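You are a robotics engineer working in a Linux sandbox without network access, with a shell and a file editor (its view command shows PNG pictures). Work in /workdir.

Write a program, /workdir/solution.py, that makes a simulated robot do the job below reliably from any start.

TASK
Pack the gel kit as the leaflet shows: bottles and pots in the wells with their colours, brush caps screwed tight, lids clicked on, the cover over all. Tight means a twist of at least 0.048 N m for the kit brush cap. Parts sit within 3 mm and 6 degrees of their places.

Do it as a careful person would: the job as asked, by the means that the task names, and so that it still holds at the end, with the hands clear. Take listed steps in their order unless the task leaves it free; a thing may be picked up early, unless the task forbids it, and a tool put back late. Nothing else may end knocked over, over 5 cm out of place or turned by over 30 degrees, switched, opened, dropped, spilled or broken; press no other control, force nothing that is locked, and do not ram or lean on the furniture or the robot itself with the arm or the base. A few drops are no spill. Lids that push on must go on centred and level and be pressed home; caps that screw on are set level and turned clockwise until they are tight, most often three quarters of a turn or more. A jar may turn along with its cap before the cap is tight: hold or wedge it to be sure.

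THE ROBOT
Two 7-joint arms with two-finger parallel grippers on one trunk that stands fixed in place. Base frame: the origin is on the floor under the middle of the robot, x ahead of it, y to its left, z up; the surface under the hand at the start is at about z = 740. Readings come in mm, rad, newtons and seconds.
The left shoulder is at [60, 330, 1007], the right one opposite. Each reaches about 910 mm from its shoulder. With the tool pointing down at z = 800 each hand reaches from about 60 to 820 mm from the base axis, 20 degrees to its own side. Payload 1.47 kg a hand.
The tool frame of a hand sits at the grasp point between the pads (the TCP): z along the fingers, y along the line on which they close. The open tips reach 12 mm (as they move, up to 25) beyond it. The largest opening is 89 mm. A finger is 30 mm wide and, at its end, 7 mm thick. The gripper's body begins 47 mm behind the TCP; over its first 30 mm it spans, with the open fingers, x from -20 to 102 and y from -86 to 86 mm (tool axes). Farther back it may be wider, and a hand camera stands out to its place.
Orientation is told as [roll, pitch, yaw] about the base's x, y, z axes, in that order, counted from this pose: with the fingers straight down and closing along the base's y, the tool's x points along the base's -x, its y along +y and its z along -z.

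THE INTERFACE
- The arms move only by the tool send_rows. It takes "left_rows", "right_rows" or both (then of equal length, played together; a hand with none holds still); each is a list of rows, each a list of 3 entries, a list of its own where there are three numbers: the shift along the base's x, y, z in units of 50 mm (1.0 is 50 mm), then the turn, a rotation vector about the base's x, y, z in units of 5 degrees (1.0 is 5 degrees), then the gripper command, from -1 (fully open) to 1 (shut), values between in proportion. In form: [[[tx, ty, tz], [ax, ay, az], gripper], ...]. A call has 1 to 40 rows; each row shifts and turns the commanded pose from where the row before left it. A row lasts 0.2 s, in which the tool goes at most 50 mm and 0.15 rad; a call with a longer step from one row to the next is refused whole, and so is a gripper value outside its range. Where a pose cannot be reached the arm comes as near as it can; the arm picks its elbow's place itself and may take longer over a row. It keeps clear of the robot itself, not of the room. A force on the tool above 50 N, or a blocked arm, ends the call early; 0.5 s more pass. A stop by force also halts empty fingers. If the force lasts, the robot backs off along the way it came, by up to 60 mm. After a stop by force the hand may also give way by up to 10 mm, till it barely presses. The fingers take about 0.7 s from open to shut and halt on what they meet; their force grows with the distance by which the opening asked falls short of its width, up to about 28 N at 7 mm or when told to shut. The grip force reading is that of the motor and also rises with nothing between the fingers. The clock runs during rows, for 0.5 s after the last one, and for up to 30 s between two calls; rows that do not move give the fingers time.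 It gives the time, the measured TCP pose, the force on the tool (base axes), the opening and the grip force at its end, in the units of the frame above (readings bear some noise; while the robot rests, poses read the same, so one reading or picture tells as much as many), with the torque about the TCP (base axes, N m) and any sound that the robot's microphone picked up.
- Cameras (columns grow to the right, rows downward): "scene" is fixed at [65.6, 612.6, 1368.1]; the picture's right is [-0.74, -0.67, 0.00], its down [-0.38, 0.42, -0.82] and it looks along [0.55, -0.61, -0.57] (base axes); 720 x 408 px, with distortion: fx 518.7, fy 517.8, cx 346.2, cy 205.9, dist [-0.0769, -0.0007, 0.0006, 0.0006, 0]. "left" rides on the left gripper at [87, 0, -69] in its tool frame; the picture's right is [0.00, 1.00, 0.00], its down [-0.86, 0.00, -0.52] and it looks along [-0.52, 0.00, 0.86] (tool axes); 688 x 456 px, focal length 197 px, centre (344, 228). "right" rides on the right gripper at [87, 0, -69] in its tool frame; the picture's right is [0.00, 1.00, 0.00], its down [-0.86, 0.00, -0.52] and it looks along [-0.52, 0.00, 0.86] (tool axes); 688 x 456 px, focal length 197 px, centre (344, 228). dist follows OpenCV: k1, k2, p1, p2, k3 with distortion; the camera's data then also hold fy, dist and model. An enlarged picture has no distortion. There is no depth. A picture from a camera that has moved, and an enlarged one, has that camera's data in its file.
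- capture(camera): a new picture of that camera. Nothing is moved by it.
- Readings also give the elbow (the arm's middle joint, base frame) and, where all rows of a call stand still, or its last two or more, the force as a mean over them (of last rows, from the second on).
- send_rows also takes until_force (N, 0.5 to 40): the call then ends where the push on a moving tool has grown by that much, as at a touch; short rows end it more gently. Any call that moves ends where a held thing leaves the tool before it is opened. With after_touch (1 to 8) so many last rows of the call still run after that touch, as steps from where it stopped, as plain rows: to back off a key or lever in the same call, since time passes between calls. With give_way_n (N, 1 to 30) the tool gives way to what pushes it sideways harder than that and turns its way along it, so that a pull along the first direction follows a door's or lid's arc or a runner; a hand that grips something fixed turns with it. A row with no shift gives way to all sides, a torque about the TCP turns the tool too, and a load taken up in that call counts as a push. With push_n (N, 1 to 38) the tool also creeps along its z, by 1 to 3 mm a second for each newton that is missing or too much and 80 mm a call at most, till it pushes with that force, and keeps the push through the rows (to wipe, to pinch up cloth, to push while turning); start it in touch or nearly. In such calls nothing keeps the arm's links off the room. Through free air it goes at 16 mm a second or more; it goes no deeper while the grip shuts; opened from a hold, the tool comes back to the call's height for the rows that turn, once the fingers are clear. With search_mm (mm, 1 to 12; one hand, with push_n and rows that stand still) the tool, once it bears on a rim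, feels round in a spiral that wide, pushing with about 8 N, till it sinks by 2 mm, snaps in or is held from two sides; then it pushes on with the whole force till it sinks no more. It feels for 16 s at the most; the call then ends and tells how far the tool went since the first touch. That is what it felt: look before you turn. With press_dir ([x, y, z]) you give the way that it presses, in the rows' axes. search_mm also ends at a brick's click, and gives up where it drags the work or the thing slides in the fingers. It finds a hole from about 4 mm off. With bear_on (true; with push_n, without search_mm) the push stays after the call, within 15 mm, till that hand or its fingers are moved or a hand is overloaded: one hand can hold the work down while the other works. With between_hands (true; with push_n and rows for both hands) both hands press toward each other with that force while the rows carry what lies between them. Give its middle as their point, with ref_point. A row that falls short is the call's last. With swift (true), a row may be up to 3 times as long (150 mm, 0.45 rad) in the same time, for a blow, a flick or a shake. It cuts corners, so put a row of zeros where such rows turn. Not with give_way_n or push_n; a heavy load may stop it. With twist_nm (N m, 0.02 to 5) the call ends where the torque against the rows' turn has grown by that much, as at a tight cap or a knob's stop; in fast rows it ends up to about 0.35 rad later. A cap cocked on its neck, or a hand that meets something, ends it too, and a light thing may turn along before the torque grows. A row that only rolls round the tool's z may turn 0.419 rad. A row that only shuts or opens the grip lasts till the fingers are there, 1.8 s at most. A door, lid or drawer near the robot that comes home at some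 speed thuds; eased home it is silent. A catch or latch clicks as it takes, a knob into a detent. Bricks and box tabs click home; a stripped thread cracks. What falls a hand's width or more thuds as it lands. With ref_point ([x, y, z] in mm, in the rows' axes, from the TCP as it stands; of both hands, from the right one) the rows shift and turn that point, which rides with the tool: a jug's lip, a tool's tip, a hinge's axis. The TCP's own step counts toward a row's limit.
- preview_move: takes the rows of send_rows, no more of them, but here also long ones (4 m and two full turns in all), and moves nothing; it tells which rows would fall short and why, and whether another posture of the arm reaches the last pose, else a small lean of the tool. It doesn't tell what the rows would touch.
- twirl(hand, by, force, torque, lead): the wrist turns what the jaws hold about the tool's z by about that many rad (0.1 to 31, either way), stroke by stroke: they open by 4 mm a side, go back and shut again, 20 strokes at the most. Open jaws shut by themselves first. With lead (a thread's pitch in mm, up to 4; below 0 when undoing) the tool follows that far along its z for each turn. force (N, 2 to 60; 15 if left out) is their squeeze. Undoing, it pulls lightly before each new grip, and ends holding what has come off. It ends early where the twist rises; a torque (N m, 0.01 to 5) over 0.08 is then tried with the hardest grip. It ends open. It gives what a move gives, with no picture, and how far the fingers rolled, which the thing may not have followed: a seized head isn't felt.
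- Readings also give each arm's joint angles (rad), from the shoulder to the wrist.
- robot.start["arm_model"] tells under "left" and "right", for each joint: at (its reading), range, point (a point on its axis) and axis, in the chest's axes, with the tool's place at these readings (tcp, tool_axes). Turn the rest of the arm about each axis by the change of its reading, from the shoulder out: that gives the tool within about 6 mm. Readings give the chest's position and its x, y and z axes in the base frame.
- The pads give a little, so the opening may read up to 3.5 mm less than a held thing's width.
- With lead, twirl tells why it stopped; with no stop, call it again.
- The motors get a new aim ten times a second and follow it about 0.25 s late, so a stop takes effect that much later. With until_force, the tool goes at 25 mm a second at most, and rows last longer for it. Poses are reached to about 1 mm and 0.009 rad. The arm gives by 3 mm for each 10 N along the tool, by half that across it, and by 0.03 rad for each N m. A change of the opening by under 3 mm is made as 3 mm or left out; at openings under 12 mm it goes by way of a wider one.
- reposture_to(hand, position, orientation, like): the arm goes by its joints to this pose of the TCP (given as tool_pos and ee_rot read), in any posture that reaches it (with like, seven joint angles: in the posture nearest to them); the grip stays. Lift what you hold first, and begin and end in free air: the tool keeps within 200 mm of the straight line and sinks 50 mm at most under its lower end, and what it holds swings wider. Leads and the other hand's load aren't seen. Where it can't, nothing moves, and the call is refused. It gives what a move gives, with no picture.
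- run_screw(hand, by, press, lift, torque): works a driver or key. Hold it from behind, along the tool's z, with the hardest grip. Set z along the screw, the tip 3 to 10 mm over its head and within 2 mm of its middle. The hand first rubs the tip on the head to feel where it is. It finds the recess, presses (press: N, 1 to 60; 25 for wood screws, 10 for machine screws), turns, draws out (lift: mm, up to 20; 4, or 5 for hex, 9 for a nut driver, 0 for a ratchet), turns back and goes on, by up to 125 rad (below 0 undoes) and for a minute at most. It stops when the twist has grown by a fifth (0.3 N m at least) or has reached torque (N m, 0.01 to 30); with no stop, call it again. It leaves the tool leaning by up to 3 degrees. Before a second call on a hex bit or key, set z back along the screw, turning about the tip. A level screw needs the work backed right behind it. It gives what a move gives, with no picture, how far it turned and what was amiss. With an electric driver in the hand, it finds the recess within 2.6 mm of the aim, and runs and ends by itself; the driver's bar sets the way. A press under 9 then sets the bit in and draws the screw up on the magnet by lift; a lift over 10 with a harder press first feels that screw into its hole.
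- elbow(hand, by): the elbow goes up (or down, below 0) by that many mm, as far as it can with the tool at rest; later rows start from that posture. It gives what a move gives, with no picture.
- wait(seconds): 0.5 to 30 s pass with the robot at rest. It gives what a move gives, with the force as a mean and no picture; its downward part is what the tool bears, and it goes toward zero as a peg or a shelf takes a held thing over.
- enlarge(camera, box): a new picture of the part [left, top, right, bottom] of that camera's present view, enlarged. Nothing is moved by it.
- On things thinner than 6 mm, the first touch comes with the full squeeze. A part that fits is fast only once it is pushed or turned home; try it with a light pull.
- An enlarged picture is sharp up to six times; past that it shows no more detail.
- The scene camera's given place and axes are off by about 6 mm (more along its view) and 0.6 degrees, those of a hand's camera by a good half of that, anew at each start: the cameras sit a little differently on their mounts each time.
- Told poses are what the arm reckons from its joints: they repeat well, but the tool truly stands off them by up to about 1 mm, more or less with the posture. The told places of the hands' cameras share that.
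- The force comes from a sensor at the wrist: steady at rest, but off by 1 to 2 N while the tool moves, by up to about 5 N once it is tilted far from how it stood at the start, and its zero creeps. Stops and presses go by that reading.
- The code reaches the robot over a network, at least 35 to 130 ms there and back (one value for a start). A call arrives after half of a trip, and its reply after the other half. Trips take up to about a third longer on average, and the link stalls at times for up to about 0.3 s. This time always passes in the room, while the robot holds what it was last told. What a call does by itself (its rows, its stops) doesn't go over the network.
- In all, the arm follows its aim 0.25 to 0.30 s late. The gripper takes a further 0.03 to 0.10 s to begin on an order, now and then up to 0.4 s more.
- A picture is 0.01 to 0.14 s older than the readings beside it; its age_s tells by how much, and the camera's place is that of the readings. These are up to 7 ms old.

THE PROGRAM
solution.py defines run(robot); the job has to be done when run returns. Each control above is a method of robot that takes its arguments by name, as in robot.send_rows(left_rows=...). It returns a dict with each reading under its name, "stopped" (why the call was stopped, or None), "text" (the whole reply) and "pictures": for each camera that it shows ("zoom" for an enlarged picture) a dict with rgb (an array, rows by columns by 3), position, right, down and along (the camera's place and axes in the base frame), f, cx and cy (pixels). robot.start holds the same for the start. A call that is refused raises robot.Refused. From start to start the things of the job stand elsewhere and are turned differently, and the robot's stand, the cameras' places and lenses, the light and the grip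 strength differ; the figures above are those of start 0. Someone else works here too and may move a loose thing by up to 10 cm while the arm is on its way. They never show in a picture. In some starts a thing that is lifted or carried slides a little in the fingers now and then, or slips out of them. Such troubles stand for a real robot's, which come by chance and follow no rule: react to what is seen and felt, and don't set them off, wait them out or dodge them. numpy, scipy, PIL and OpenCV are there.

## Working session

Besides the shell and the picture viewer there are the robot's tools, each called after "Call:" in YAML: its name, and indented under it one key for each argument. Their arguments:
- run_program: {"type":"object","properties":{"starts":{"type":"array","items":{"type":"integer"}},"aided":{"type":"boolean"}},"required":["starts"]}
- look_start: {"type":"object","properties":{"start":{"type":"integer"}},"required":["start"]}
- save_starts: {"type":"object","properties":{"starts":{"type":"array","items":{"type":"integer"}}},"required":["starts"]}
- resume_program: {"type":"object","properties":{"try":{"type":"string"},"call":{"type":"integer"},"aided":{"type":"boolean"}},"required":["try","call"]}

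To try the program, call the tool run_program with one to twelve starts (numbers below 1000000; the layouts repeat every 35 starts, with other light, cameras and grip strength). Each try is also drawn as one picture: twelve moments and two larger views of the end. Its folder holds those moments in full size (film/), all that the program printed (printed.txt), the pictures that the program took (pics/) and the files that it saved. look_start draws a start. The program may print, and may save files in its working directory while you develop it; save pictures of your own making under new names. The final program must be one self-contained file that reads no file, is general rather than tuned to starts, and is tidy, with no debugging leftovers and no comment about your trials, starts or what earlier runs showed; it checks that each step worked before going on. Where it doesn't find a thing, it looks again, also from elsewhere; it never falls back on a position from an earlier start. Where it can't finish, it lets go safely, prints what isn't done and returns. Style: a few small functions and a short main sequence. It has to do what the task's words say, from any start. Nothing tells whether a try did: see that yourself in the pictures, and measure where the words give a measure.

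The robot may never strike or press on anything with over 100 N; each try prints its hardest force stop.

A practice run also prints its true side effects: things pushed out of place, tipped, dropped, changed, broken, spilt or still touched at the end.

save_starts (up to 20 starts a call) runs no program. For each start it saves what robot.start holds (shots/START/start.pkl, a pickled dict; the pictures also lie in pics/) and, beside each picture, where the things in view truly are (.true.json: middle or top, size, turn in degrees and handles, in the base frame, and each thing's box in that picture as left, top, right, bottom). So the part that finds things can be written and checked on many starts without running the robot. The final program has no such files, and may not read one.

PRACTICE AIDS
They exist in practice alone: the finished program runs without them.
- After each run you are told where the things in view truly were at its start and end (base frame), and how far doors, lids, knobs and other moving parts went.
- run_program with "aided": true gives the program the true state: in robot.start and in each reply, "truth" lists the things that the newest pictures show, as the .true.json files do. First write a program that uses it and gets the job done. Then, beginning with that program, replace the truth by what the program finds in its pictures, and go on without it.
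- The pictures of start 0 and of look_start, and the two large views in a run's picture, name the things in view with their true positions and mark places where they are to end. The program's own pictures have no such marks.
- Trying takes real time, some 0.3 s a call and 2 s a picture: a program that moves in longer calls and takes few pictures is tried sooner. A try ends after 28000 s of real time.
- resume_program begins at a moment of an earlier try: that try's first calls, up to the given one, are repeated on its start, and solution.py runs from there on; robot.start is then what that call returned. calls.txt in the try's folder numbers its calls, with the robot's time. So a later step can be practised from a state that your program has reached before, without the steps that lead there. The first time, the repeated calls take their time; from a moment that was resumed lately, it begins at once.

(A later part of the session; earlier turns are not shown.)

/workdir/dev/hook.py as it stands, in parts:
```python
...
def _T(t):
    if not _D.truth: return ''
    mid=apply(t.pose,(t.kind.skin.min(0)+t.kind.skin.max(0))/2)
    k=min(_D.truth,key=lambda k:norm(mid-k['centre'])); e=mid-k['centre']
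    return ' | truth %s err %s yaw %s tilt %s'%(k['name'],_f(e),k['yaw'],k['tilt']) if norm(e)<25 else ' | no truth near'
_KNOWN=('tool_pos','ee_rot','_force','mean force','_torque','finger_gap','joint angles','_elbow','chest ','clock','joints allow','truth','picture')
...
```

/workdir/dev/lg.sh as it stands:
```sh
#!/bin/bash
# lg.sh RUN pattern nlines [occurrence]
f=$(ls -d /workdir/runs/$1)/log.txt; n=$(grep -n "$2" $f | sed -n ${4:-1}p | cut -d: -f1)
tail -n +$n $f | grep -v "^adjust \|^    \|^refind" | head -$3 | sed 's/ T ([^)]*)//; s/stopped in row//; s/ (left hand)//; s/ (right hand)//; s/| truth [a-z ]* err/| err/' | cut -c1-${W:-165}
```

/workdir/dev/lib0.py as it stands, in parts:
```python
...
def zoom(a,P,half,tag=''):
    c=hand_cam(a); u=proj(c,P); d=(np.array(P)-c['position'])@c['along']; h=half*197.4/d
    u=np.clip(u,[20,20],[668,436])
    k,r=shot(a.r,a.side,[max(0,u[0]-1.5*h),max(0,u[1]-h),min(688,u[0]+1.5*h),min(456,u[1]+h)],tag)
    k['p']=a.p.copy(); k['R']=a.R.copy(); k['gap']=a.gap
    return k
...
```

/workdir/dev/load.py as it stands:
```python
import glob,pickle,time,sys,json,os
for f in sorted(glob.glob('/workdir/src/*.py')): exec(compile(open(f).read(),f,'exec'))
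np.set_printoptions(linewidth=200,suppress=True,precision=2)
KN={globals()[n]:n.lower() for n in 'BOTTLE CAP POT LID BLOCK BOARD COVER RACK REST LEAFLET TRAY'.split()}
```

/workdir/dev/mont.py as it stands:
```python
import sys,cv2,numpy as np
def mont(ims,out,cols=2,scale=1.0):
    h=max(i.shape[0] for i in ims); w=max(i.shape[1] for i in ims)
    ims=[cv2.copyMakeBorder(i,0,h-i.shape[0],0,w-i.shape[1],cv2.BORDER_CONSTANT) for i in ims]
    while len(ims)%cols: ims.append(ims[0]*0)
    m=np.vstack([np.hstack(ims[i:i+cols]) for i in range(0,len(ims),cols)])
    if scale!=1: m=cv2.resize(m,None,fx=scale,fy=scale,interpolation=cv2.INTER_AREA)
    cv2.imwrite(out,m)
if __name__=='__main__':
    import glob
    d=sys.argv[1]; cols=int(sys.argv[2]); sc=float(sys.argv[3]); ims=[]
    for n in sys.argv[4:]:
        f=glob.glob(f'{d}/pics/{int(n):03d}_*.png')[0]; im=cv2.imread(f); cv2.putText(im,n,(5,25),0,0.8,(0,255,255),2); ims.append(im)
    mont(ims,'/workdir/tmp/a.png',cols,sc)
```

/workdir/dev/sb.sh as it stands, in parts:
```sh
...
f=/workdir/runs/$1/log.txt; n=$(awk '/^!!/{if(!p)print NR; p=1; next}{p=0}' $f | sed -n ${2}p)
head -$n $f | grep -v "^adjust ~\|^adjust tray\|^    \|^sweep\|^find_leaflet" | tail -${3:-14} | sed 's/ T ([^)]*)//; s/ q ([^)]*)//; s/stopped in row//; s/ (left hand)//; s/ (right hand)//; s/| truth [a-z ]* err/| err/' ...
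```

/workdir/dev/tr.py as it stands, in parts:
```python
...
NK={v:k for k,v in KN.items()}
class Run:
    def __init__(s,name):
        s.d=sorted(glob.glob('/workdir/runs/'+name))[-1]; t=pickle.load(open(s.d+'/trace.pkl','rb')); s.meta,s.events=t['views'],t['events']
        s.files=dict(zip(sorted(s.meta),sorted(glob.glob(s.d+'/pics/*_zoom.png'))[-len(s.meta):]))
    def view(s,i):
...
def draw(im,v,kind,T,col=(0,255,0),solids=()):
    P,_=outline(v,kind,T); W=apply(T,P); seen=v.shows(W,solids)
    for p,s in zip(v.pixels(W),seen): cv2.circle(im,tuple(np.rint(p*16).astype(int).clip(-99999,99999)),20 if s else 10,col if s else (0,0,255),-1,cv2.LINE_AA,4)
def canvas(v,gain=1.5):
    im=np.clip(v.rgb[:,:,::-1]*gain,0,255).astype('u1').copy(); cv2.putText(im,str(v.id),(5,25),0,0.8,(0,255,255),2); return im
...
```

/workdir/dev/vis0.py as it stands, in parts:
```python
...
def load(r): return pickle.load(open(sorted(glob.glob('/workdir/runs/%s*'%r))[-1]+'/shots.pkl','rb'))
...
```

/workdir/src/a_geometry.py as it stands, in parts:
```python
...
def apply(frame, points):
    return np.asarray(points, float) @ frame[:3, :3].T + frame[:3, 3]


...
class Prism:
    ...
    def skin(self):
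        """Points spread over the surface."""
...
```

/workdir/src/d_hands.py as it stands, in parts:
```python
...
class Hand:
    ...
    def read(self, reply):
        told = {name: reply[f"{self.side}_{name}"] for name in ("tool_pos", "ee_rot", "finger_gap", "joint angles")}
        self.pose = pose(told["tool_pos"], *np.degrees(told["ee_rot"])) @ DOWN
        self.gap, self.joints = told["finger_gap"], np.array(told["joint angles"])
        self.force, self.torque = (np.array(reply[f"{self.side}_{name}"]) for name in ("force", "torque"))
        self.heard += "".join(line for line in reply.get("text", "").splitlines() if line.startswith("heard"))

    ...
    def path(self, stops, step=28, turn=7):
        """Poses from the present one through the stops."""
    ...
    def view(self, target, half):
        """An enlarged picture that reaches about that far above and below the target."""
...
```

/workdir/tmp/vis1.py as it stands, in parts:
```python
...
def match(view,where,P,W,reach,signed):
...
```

```bash
cd /workdir; cat > dev/ins.py <<'E'
# insertion statistics: descent of every try (first few), per seat
import re,sys,glob,collections
for d in sorted(sum((glob.glob('/workdir/runs/'+a) for a in sys.argv[1:]),[])):
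    out=[]; z0=None; cur=None
    for l in open(d+'/log.txt'):
        if l.startswith('plan_for'): name=l.split()[2]; spot='-> spot' in l
        m=re.match(r'  #\d+ t\d+ \w (\d+)( u)? \((\S+) (\S+) (\S+)\) \((\S+) (\S+) (\S+)\)',l)
        if l.startswith('insert'): cur=[]; z0=z; out.append((name[:3]+('*' if spot else '')+'p%.0f'%p,cur))
        elif m:
            z=float(m[5]); p=float(m[7])
            if cur is not None and m[2]: cur.append(z0-z)
        elif not l.startswith('  #'): cur=None
    print(d.split('/')[-1],' '.join('%s:%s'%(n,'%.1f'%c[0] if len(c)==1 else '[%d %.1f..%.1f]'%(len(c),c[0],c[-1])) for n,c in out if c))
E
python dev/ins.py '016_*'
```

```text
016_start0 
016_start1 
016_start10 botp0:19.0 botp-0:20.1 botp-10:19.0 bot*p-0:5.7 botp-0:19.3 capp70:29.9 capp70:36.9 capp-35:35.5 capp70:35.7 potp5:17.2 potp0:20.2 potp-0:19.1 lidp-0:10.2 lidp2:9.6 lidp-11:[6 6.4..10.0] boap-0:18.8 boap-0:[23 13.7..10.6]
016_start11 botp1:[2 14.4..14.7] botp-0:18.2 botp-0:18.9 botp0:19.9 capp-30:35.7 capp70:33.3 cap*p0:5.2 capp-40:34.6 cap*p0:4.7 capp72:32.1 cap*p-30:3.8 capp71:32.2 potp0:20.5 potp0:20.0 potp1:18.5 lidp0:7.7 lidp0:10.7 lidp-0:10.6 boap-0:[15 5.7..19.7] boap0:[3 13.5..21.1] blop8:[19 10.9..22.7] covp0:18.1
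016_start2 
016_start3 botp-0:19.8 botp10:19.1 bot*p20:3.8 botp20:19.0 botp40:17.2 capp70:31.4 capp-34:[23 17.1..17.1] capp56:9.7 capp66:[17 5.8..36.1] capp-40:35.6 capp-40:35.8 potp10:18.9 potp0:19.6 potp0:20.1 lidp0:[4 6.9..8.2] lidp10:10.1 lidp20:7.8 boap0:18.9 boap2:[23 1.6..1.6] boap0:[23 9.2..1.8] blop0:[4 6.4..19.5] covp10:19.1
016_start4 botp-0:19.6 botp-0:[12 6.2..16.2] bot*p55:4.2 botp-0:19.3 botp0:20.6 capp70:35.3 capp70:34.8 capp-39:34.6 cap*p30:3.9 capp70:36.0 potp1:19.5 pot*p-38:5.3 pot*p-35:[5 0.0..0.1] potp0:[12 12.1..19.6] potp1:19.0 lidp0:10.9 lidp0:[23 5.7..6.3] lidp0:4.4 lidp0:[23 4.4..4.0] lidp0:4.4 lidp0:[23 5.8..5.8] lidp0:3.6 lidp1:[23 5.7..5.6] lidp0:3.5 lidp0:[23 4.7..4.4] lidp0:4.2 lidp0:[23 5.8..5.5] lidp0:3.9
016_start5 botp0:18.2 botp1:18.1 botp10:18.3 botp-1:17.2 capp70:35.6 cap*p0:5.0 capp-35:35.2 capp-35:35.6 cap*p34:11.3 capp70:35.2 potp11:18.7 potp0:19.5 potp0:19.9 lidp-0:8.1 lidp-0:[2 7.1..7.8] lidp0:12.0 boap-0:18.2 boap0:18.4 blop1:[23 12.0..12.6] blop-8:[23 6.2..3.1] blop8:[23 2.7..2.8]
016_start6 botp0:18.3 botp0:18.3 botp20:18.1 botp0:20.1 capp70:36.5 capp68:37.7 cap*p20:6.1 capp70:36.2 cap*p50:4.7 capp70:36.7 potp-3:[4 7.8..21.7] potp0:18.9 potp0:19.7 lidp-0:10.9 lidp-10:[4 6.9..7.8] lidp0:[23 5.9..6.0] lidp0:4.6 lid*p-30:4.6 lidp-10:[23 5.5..5.6] lidp-10:5.8 lidp-10:[23 5.1..4.9] lidp-10:3.4 lidp-10:[23 4.3..4.5] lidp-10:4.5 lidp-10:[23 6.5..6.3] lidp-10:4.5
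016_start7 
016_start8 botp30:17.2 botp20:20.4 botp19:18.7 bot*p20:4.7 botp20:18.6 capp70:36.4 cap*p0:5.8 capp70:36.7 cap*p30:5.2 capp70:35.4 cap*p40:5.1 capp70:28.7 cap*p40:3.1 capp70:36.6 potp20:19.9 potp10:19.0
016_start9 bot*p-0:5.0 botp0:19.3 botp-0:[3 12.3..20.2] botp20:19.8 botp19:19.2 capp-35:34.3 capp-40:29.4
```

```bash
cd /workdir; f(){ dev/lg.sh $1 "$2" $3 $4| sed 's/ q ([^)]*)//; s/| no truth near//' | grep "plan\|check\| u \|confirm\|^  #.* [lr] 1 .*gap" | cut -c1-150; echo; }; f 016_start5 "==== buffing" 36; f 016_start10 "==== right emery" 30;  f 016_start3 "==== right emery" 28
```

```text
plan_for peach block 3.1 right grasp (386.7 -426.4 782.6) (0 -0 145) open 36 hold (0.0 -0.0 15.3) -> buffing block 0.3s
  #641 t1101 r 1 (386.2 -425.4 837.1) (0.0 -0.3 145.2) F (0.9 -0.5 0.6) gap 36.0
confirm peach block (385.3 -426.4 767.3) y56.4 t0.0 | err (0.3 -2.4 -0.7) yaw 56.0 tilt 0
  #643 t1102 r 1 (385.9 -425.2 837.1) (-0.1 0.2 146.3) F (0.7 -0.4 0.4) gap 36.0
  #644 t1105 r 14 u (385.5 -425.5 782.6) (-0.1 0.2 146.2) F (0.8 -0.7 0.7) gap 36.0
  #645 t1107 r 1 (385.7 -425.3 782.9) (-0.1 0.2 146.2) F (0.7 -1.0 0.6) gap 18.9
check_hold (-0.48 -0.25 15.29) at (576.1 -172.8 812.1) y90.2 t0.2 | err (0.1 -1.8 0.1) yaw 90.0 tilt 0
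check_tray (580.7 -102.1 739.8) y0.4 t0.0
  #650 t1114 r 1 (575.1 -173.7 813.4) (0.3 0.2 -179.6) F (0.4 -0.8 0.3) gap 18.9
check_hold (-1.65 -0.31 18.96) at (573.6 -174.2 794.5) y90.3 t8.4 | err (-0.4 -1.2 -3.5) yaw 90.0 tilt 0
check_tray (580.8 -102.0 739.7) y0.5 t0.0
check_hold (-0.03 -0.48 19.09) at (577.1 -174.0 799.5) y90.6 t0.1 | err (2.1 -1.0 -3.5) yaw 91.0 tilt 8
check_tray (581.0 -102.0 739.8) y0.4 t0.0
  #654 t1116 r 1 (572.7 -173.4 817.2) (0.1 8.6 -179.3) F (1.0 -0.8 0.3) gap 18.9
check_hold (-2.37 -0.34 22.44) at (574.2 -173.8 794.7) y90.7 t7.3 | err (0.2 -1.8 -7.3) yaw 91.0 tilt 8
check_tray (581.1 -102.2 739.7) y0.4 t0.0
  #657 t1120 r 18 u (577.0 -174.1 808.9) (0.0 1.2 -179.7) F (0.5 -0.8 1.4) gap 18.9  11: touch
  #659 t1124 r 18 u (577.0 -174.3 808.8) (-0.2 0.9 -179.8) F (1.0 -0.6 0.9) gap 18.9  11: touch
  #661 t1128 r 18 u (577.7 -173.8 808.6) (-0.1 1.5 -179.8) F (0.5 -0.2 0.8) gap 18.9  10: touch

plan_for rose board 6.0 left grasp (272.0 142.3 787.0) (0 -0 93) open 16 hold (-0.0 0.0 30.0) -> right emery board 0.2s
  #583 t1190 l 1 (271.8 142.3 842.2) (0.0 0.3 92.8) F (0.1 0.3 0.2) gap 15.9
confirm rose board (272.9 141.4 757.0) y3.5 t90.0 | err (0.9 0.4 0.0) yaw -87.0 tilt 0
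  #585 t1191 l 1 (271.9 141.1 842.3) (0.1 -0.2 93.4) F (0.1 0.2 0.5) gap 15.9
  #586 t1195 l 14 u (272.3 141.1 787.3) (0.1 -0.3 93.3) F (0.0 0.4 0.3) gap 15.9
  #587 t1196 l 1 (272.3 141.1 787.3) (0.1 -0.2 93.3) F (0.1 0.4 0.2) gap 3.3
check_hold (-0.23 0.27 30.04) at (432.6 103.1 797.7) y0.0 t89.9 | err (0.6 0.1 -0.3) yaw -90.0 tilt 0
check_tray (480.6 149.7 739.8) y-0.1 t0.0
  #592 t1203 l 1 (433.4 102.1 814.8) (0.1 -0.3 90.0) F (0.6 0.5 0.5) gap 3.3
check_hold (-0.31 0.31 30.09) at (433.4 102.6 784.7) y0.0 t89.9 | err (0.4 0.6 -0.3) yaw -90.0 tilt 0
check_tray (480.8 149.6 739.9) y-0.1 t0.0
  #594 t1204 l 1 (432.1 101.8 814.9) (0.1 -0.2 90.0) F (0.4 0.3 0.3) gap 3.3
check_hold (-2.47 -0.06 34.99) at (432.7 104.7 779.8) y0.0 t89.7 | err (0.7 2.7 -5.2) yaw -90.0 tilt 0
check_tray (480.6 149.7 739.8) y-0.1 t0.0
  #596 t1207 l 1 (432.6 99.8 819.3) (0.6 -0.2 89.6) F (0.1 0.5 0.2) gap 3.3
check_hold (-2.51 -0.15 35.09) at (432.9 102.8 783.7) y-0.4 t89.9 | err (0.9 2.8 -5.3) yaw -90.0 tilt 1
check_tray (480.6 149.8 739.8) y-0.1 t0.0
  #598 t1208 l 1 (432.6 99.8 819.9) (0.6 -0.2 90.0) F (-0.1 0.7 0.3) gap 3.3

plan_for rose board 4.7 right grasp (514.2 -20.2 787.0) (-0 -0 270) open 16 hold (0.0 0.0 30.0) -> right emery board 0.1s
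  #1261 t2360 r 1 (513.7 -19.8 841.6) (0.3 -0.5 -90.3) F (0.4 0.3 -0.5) gap 16.5
confirm rose board (515.0 -23.0 757.0) y-0.5 t90.0 | err (-0.0 -1.0 -0.0) yaw -90.0 tilt 0
  #1263 t2361 r 1 (514.9 -23.7 841.5) (0.0 0.1 -90.3) F (0.4 0.1 -0.7) gap 16.5
  #1264 t2364 r 14 u (515.1 -23.9 787.2) (0.0 0.1 -90.3) F (0.4 0.2 -0.7) gap 16.5
  #1265 t2366 r 1 (514.9 -24.0 787.2) (-0.1 0.1 -90.3) F (0.4 0.2 -0.8) gap 3.3
check_hold (0.68 -0.15 30.12) at (631.8 -48.0 797.3) y0.6 t89.9 | err (0.8 -1.0 0.3) yaw -89.0 tilt 1
check_tray (679.0 -1.7 739.5) y0.1 t0.0
  #1270 t2371 r 1 (631.3 -49.9 814.7) (0.0 -0.3 -89.9) F (0.7 0.3 -0.4) gap 3.3
check_hold (0.65 0.29 30.26) at (632.2 -49.0 784.1) y0.0 t90.2 | err (1.2 0.0 0.1) yaw -90.0 tilt 1
check_tray (679.1 -1.6 739.5) y0.1 t0.0
  #1272 t2372 r 1 (629.7 -50.0 814.3) (0.1 0.1 -90.0) F (0.0 0.6 -0.8) gap 3.3
check_hold (4.70 0.59 28.38) at (630.7 -43.9 786.5) y-0.2 t90.0 | err (0.7 3.1 1.5) yaw -90.0 tilt 0
check_tray (678.8 -1.6 739.7) y0.1 t0.0
  #1274 t2373 r 1 (629.9 -55.1 812.6) (0.1 1.8 -89.9) F (0.6 0.5 -0.9) gap 3.3
check_hold (5.96 0.51 28.47) at (631.0 -47.7 784.4) y-0.2 t89.9 | err (1.0 4.3 2.4) yaw -90.0 tilt 2
```

```bash
cd /workdir; cat > tmp/h1.py <<'E'
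exec(open('/workdir/dev/tr.py').read())
NAME={'bottle':'kit bottle','cap':'brush cap','pot':'glitter pot','lid':'pot lid','block':'block','board':'emery board','cover':'cover'}
def mid(kind,T): return apply(T,(kind.skin.min(0)+kind.skin.max(0))/2)
def carries(r):
    ids=sorted(r.meta); out=[]
    for a,i in zip(ids,ids[1:]):
        m=r.meta[i]
        if m['load']:
            if not r.meta[a]['load']: out.append([m['hold'],[]])
            out[-1][1].append(i)
    return out
def truth_of(m,T):
    kind=NK[m['load']]; c=[t for t in m['truth'] or [] if NAME[m['load']] in t['name']]
    t=min(c,key=lambda t:norm(mid(kind,T)-t['centre']),default=None)
    return t if t and norm(mid(kind,T)-t['centre'])<20 else None
if sys.argv[0].endswith('h1.py'):
  allv=[]
  for d in sorted(sum((glob.glob('/workdir/runs/'+a) for a in sys.argv[1:]),[])):
    if not os.path.exists(d+'/trace.pkl'): continue
    r=Run(d.split('/')[-1])
    for hold,ids in carries(r):
        m=r.meta[ids[0]]; T=m['tool']@hold; t=truth_of(m,T)
        if not t: continue
        e=m['tool'][:3,:3].T@(t['centre']-mid(NK[m['load']],T)); tilt=np.degrees(np.arccos(abs(T[2,1 if m['load']=='board' else 2]))); allv.append(e)
        if norm(e)>2.2 or abs(tilt-t['tilt'])>2.5: print(d.split('/')[-1],ids,m['load'],'tool-frame err',e.round(1),'tilt',t['tilt'],'expected',tilt.round(),'pitch',np.degrees(np.arccos(-m['tool'][2,2])).round())
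  print(len(allv),np.mean(allv,0),np.std(allv,0))
E
python tmp/h1.py '013_*' '015_*' '016_*'
```

```text
013_start0 [446, 448, 450] pot tool-frame err [-3.   0.5  1.8] tilt 1 expected 0.0 pitch 0.0
013_start0 [576, 578, 610] board tool-frame err [ 7.2  0.  -0.7] tilt 1 expected 0.0 pitch 0.0
013_start0 [668, 670, 672, 704] board tool-frame err [5.9 0.4 0.9] tilt 1 expected 0.0 pitch 0.0
013_start10 [87, 89, 91] bottle tool-frame err [1.  0.7 3. ] tilt 0 expected 0.0 pitch 0.0
013_start10 [197] bottle tool-frame err [1.8 0.9 1.6] tilt 0 expected 0.0 pitch 0.0
013_start17 [455, 457, 459, 461] pot tool-frame err [-1.6  0.8  2.2] tilt 1 expected 0.0 pitch 0.0
013_start17 [649, 651, 653, 655, 687] board tool-frame err [6.8 1.3 0.3] tilt 1 expected 0.0 pitch 0.0
013_start17 [743, 745] board tool-frame err [1.3 0.2 3.4] tilt 2 expected 0.0 pitch 0.0
016_start10 [158] bottle tool-frame err [0.5 0.3 2.1] tilt 0 expected 0.0 pitch 0.0
016_start11 [120, 122] bottle tool-frame err [ 2.4 -1.5  2.4] tilt 0 expected 0.0 pitch 0.0
016_start11 [198, 200] bottle tool-frame err [ 2.2 -0.5 -0.2] tilt 0 expected 0.0 pitch 0.0
016_start11 [216, 218] cap tool-frame err [ 2.4 -0.1 -0.4] tilt 1 expected 0.0 pitch 30.0
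016_start11 [262, 264, 266] cap tool-frame err [-3.9 -1.2 -0.4] tilt 2 expected 0.0 pitch 70.0
016_start11 [329, 331] cap tool-frame err [-0.7 -1.4  2.3] tilt 2 expected 0.0 pitch 40.0
016_start11 [957] cap tool-frame err [ 2.9 -0.7 -0. ] tilt 90 expected 90.0 pitch 30.0
016_start11 [1026, 1028] pot tool-frame err [ 1.8 -1.8  1.4] tilt 0 expected 0.0 pitch 0.0
016_start11 [1243, 1245, 1247] board tool-frame err [ 3.7 -1.  -3.7] tilt 0 expected 0.0 pitch 0.0
016_start11 [1267, 1269, 1271] block tool-frame err [ 2.9 -0.6 -0.4] tilt 0 expected 0.0 pitch 0.0
016_start3 [271, 273, 275] cap tool-frame err [ 1.  -2.3 -1.6] tilt 0 expected 0.0 pitch 70.0
016_start3 [1026, 1028] cap tool-frame err [2.1 0.7 1. ] tilt 1 expected 0.0 pitch 40.0
016_start3 [1375, 1377, 1379] board tool-frame err [-0.5  0.   4.6] tilt 1 expected 0.0 pitch 0.0
016_start4 [557] pot tool-frame err [3.5 0.4 6.7] tilt 179 expected 0.0 pitch 35.0
016_start4 [581, 583, 585, 587] pot tool-frame err [1.1 0.6 0.7] tilt 180 expected 0.0 pitch 0.0
016_start5 [195, 197, 199] bottle tool-frame err [-0.3  1.   4.6] tilt 0 expected 0.0 pitch 0.0
016_start5 [215, 217] cap tool-frame err [-1.7 -1.8 -1.7] tilt 0 expected 0.0 pitch 70.0
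016_start5 [323, 325, 327, 329] cap tool-frame err [-0.8 -0.2  2.7] tilt 0 expected 0.0 pitch 35.0
016_start5 [375] cap tool-frame err [-0.1 -1.4  1.3] tilt 87 expected 90.0 pitch 40.0
016_start5 [460, 462, 464] pot tool-frame err [-2.5 -1.4  0.7] tilt 0 expected 0.0 pitch 0.0
016_start5 [631, 633] board tool-frame err [ 2.4 -1.5  0.2] tilt 1 expected 0.0 pitch 0.0
016_start5 [838, 840, 842, 844] block tool-frame err [-6.9 -1.6 15.3] tilt 63 expected 0.0 pitch 0.0
016_start6 [269, 271] cap tool-frame err [-4.9 -0.2  4.1] tilt 2 expected 0.0 pitch 70.0
016_start6 [449, 451] pot tool-frame err [-1.6 -1.7  0.9] tilt 1 expected 0.0 pitch 0.0
016_start8 [251] cap tool-frame err [ 1.9 -1.4 -0. ] tilt 90 expected 90.0 pitch 0.0
016_start8 [392] cap tool-frame err [-15.5   0.6 -12. ] tilt 90 expected 90.0 pitch 40.0
164 [-0.04 -0.06  0.51] [1.99 0.86 1.89]
```

```bash
cd /workdir; cat > tmp/h2.py <<'E'
exec(open('/workdir/tmp/h1.py').read())
ims=[]
for a in sys.argv[1:]:
    name,i=a.split(':'); r=Run(name); i=int(i); v=r.view(i); m=r.meta[i]; im=canvas(v,1.4); draw(im,v,NK[m['load']],m['tool']@m['hold']); ims.append(im)
mont(ims,'/workdir/tmp/a.png',3,0.62)
E
python tmp/h2.py 016_start5:195 016_start5:460 016_start6:269 016_start5:323 016_start5:651 016_start10:595 016_start4:646 016_start3:1375 016_start11:1267 2>&1 | tail -3; python - <<'E'
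import pickle
for n,lo,hi in(('016_start5',645,660),('016_start10',585,600),('016_start4',640,650)):
    t=pickle.load(open(f'/workdir/runs/{n}/trace.pkl','rb')); print([i for i in t['views'] if lo<i<hi])
E
```

```text
                                                  ~~~~~~^^^
  File "<string>", line 10, in view
KeyError: 646
[649, 651, 653, 655]
[591, 593, 595, 597]
[643, 645]
```

View /workdir/tmp/a.png

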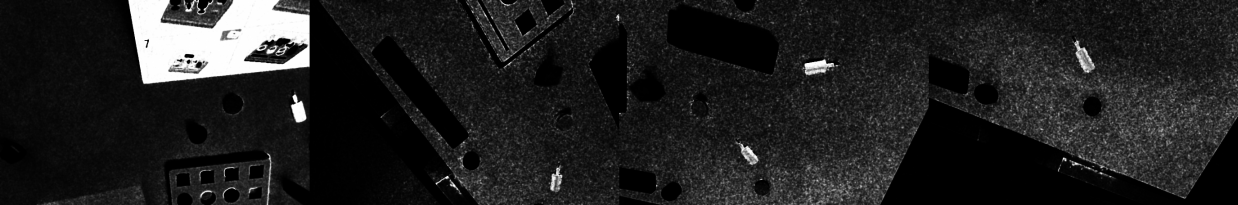

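```bash
cd /workdir; python tmp/h2.py 016_start5:195 016_start5:460 016_start6:269 016_start5:323 016_start5:651 016_start10:595 016_start4:645 016_start3:1375 016_start11:1267 2>&1 | tail -3
```

```text
(no output)
```

View /workdir/tmp/a.png

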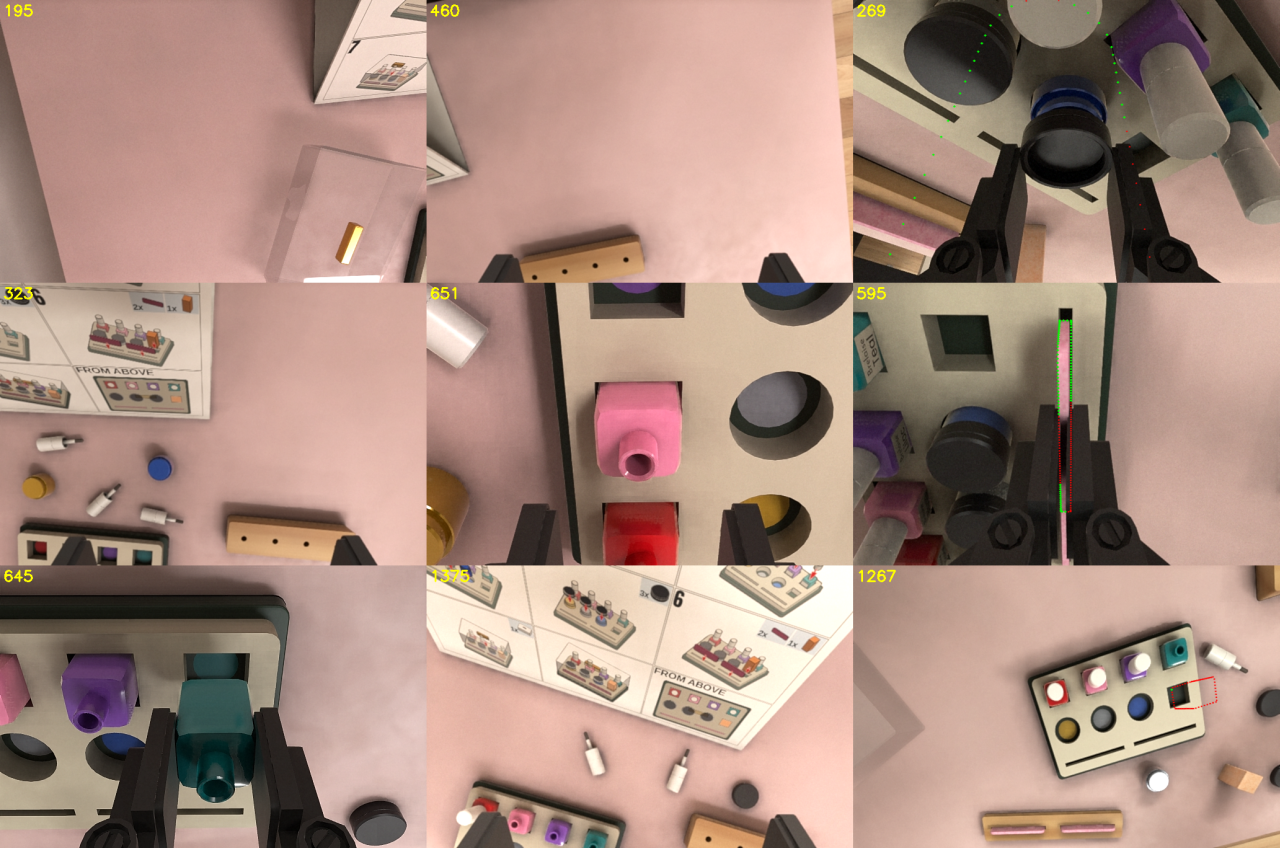

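```bash
cd /workdir; ls runs/016_start5/pics | wc -l; ls runs/016_start5/pics | sed -n '1,8p'; ls runs/016_start5/pics | tail -4; ls runs/016_start5/pics/*zoom.png | wc -l; python - <<'E'
import pickle,json,glob
t=pickle.load(open(f'/workdir/runs/016_start5/trace.pkl','rb')); print(len(t['views']))
print(open(sorted(glob.glob('/workdir/runs/016_start5/pics/*zoom.json'))[5]).read()[:600])
E
```

```text
564
000_left.json
000_left.png
000_right.json
000_right.png
000_scene.json
000_scene.png
009_zoom.json
009_zoom.png
995_zoom.json
995_zoom.png
998_zoom.json
998_zoom.png
279
279
{"position": [582.2, -132.3, 997.5], "right": [-0.5939, -0.8045, -0.0033], "down": [-0.7497, 0.5519, 0.3653], "along": [-0.2921, 0.2194, -0.9309], "f": 520.2, "cx": 398.0, "cy": 387.5, "age_s": 0.035}
```

```bash
cd /workdir; sed -i "s|sorted(glob.glob(s.d+'/pics/\*_zoom.png'))|sorted(glob.glob(s.d+'/pics/*_zoom.png'),key=lambda f:int(os.path.basename(f).split('_')[0]))|" dev/tr.py; python tmp/h2.py 016_start5:195 016_start5:460 016_start6:269 016_start5:323 016_start5:651 016_start10:595 016_start4:645 016_start3:1375 016_start11:1267 2>&1 | tail -3
```

```text
(no output)
```

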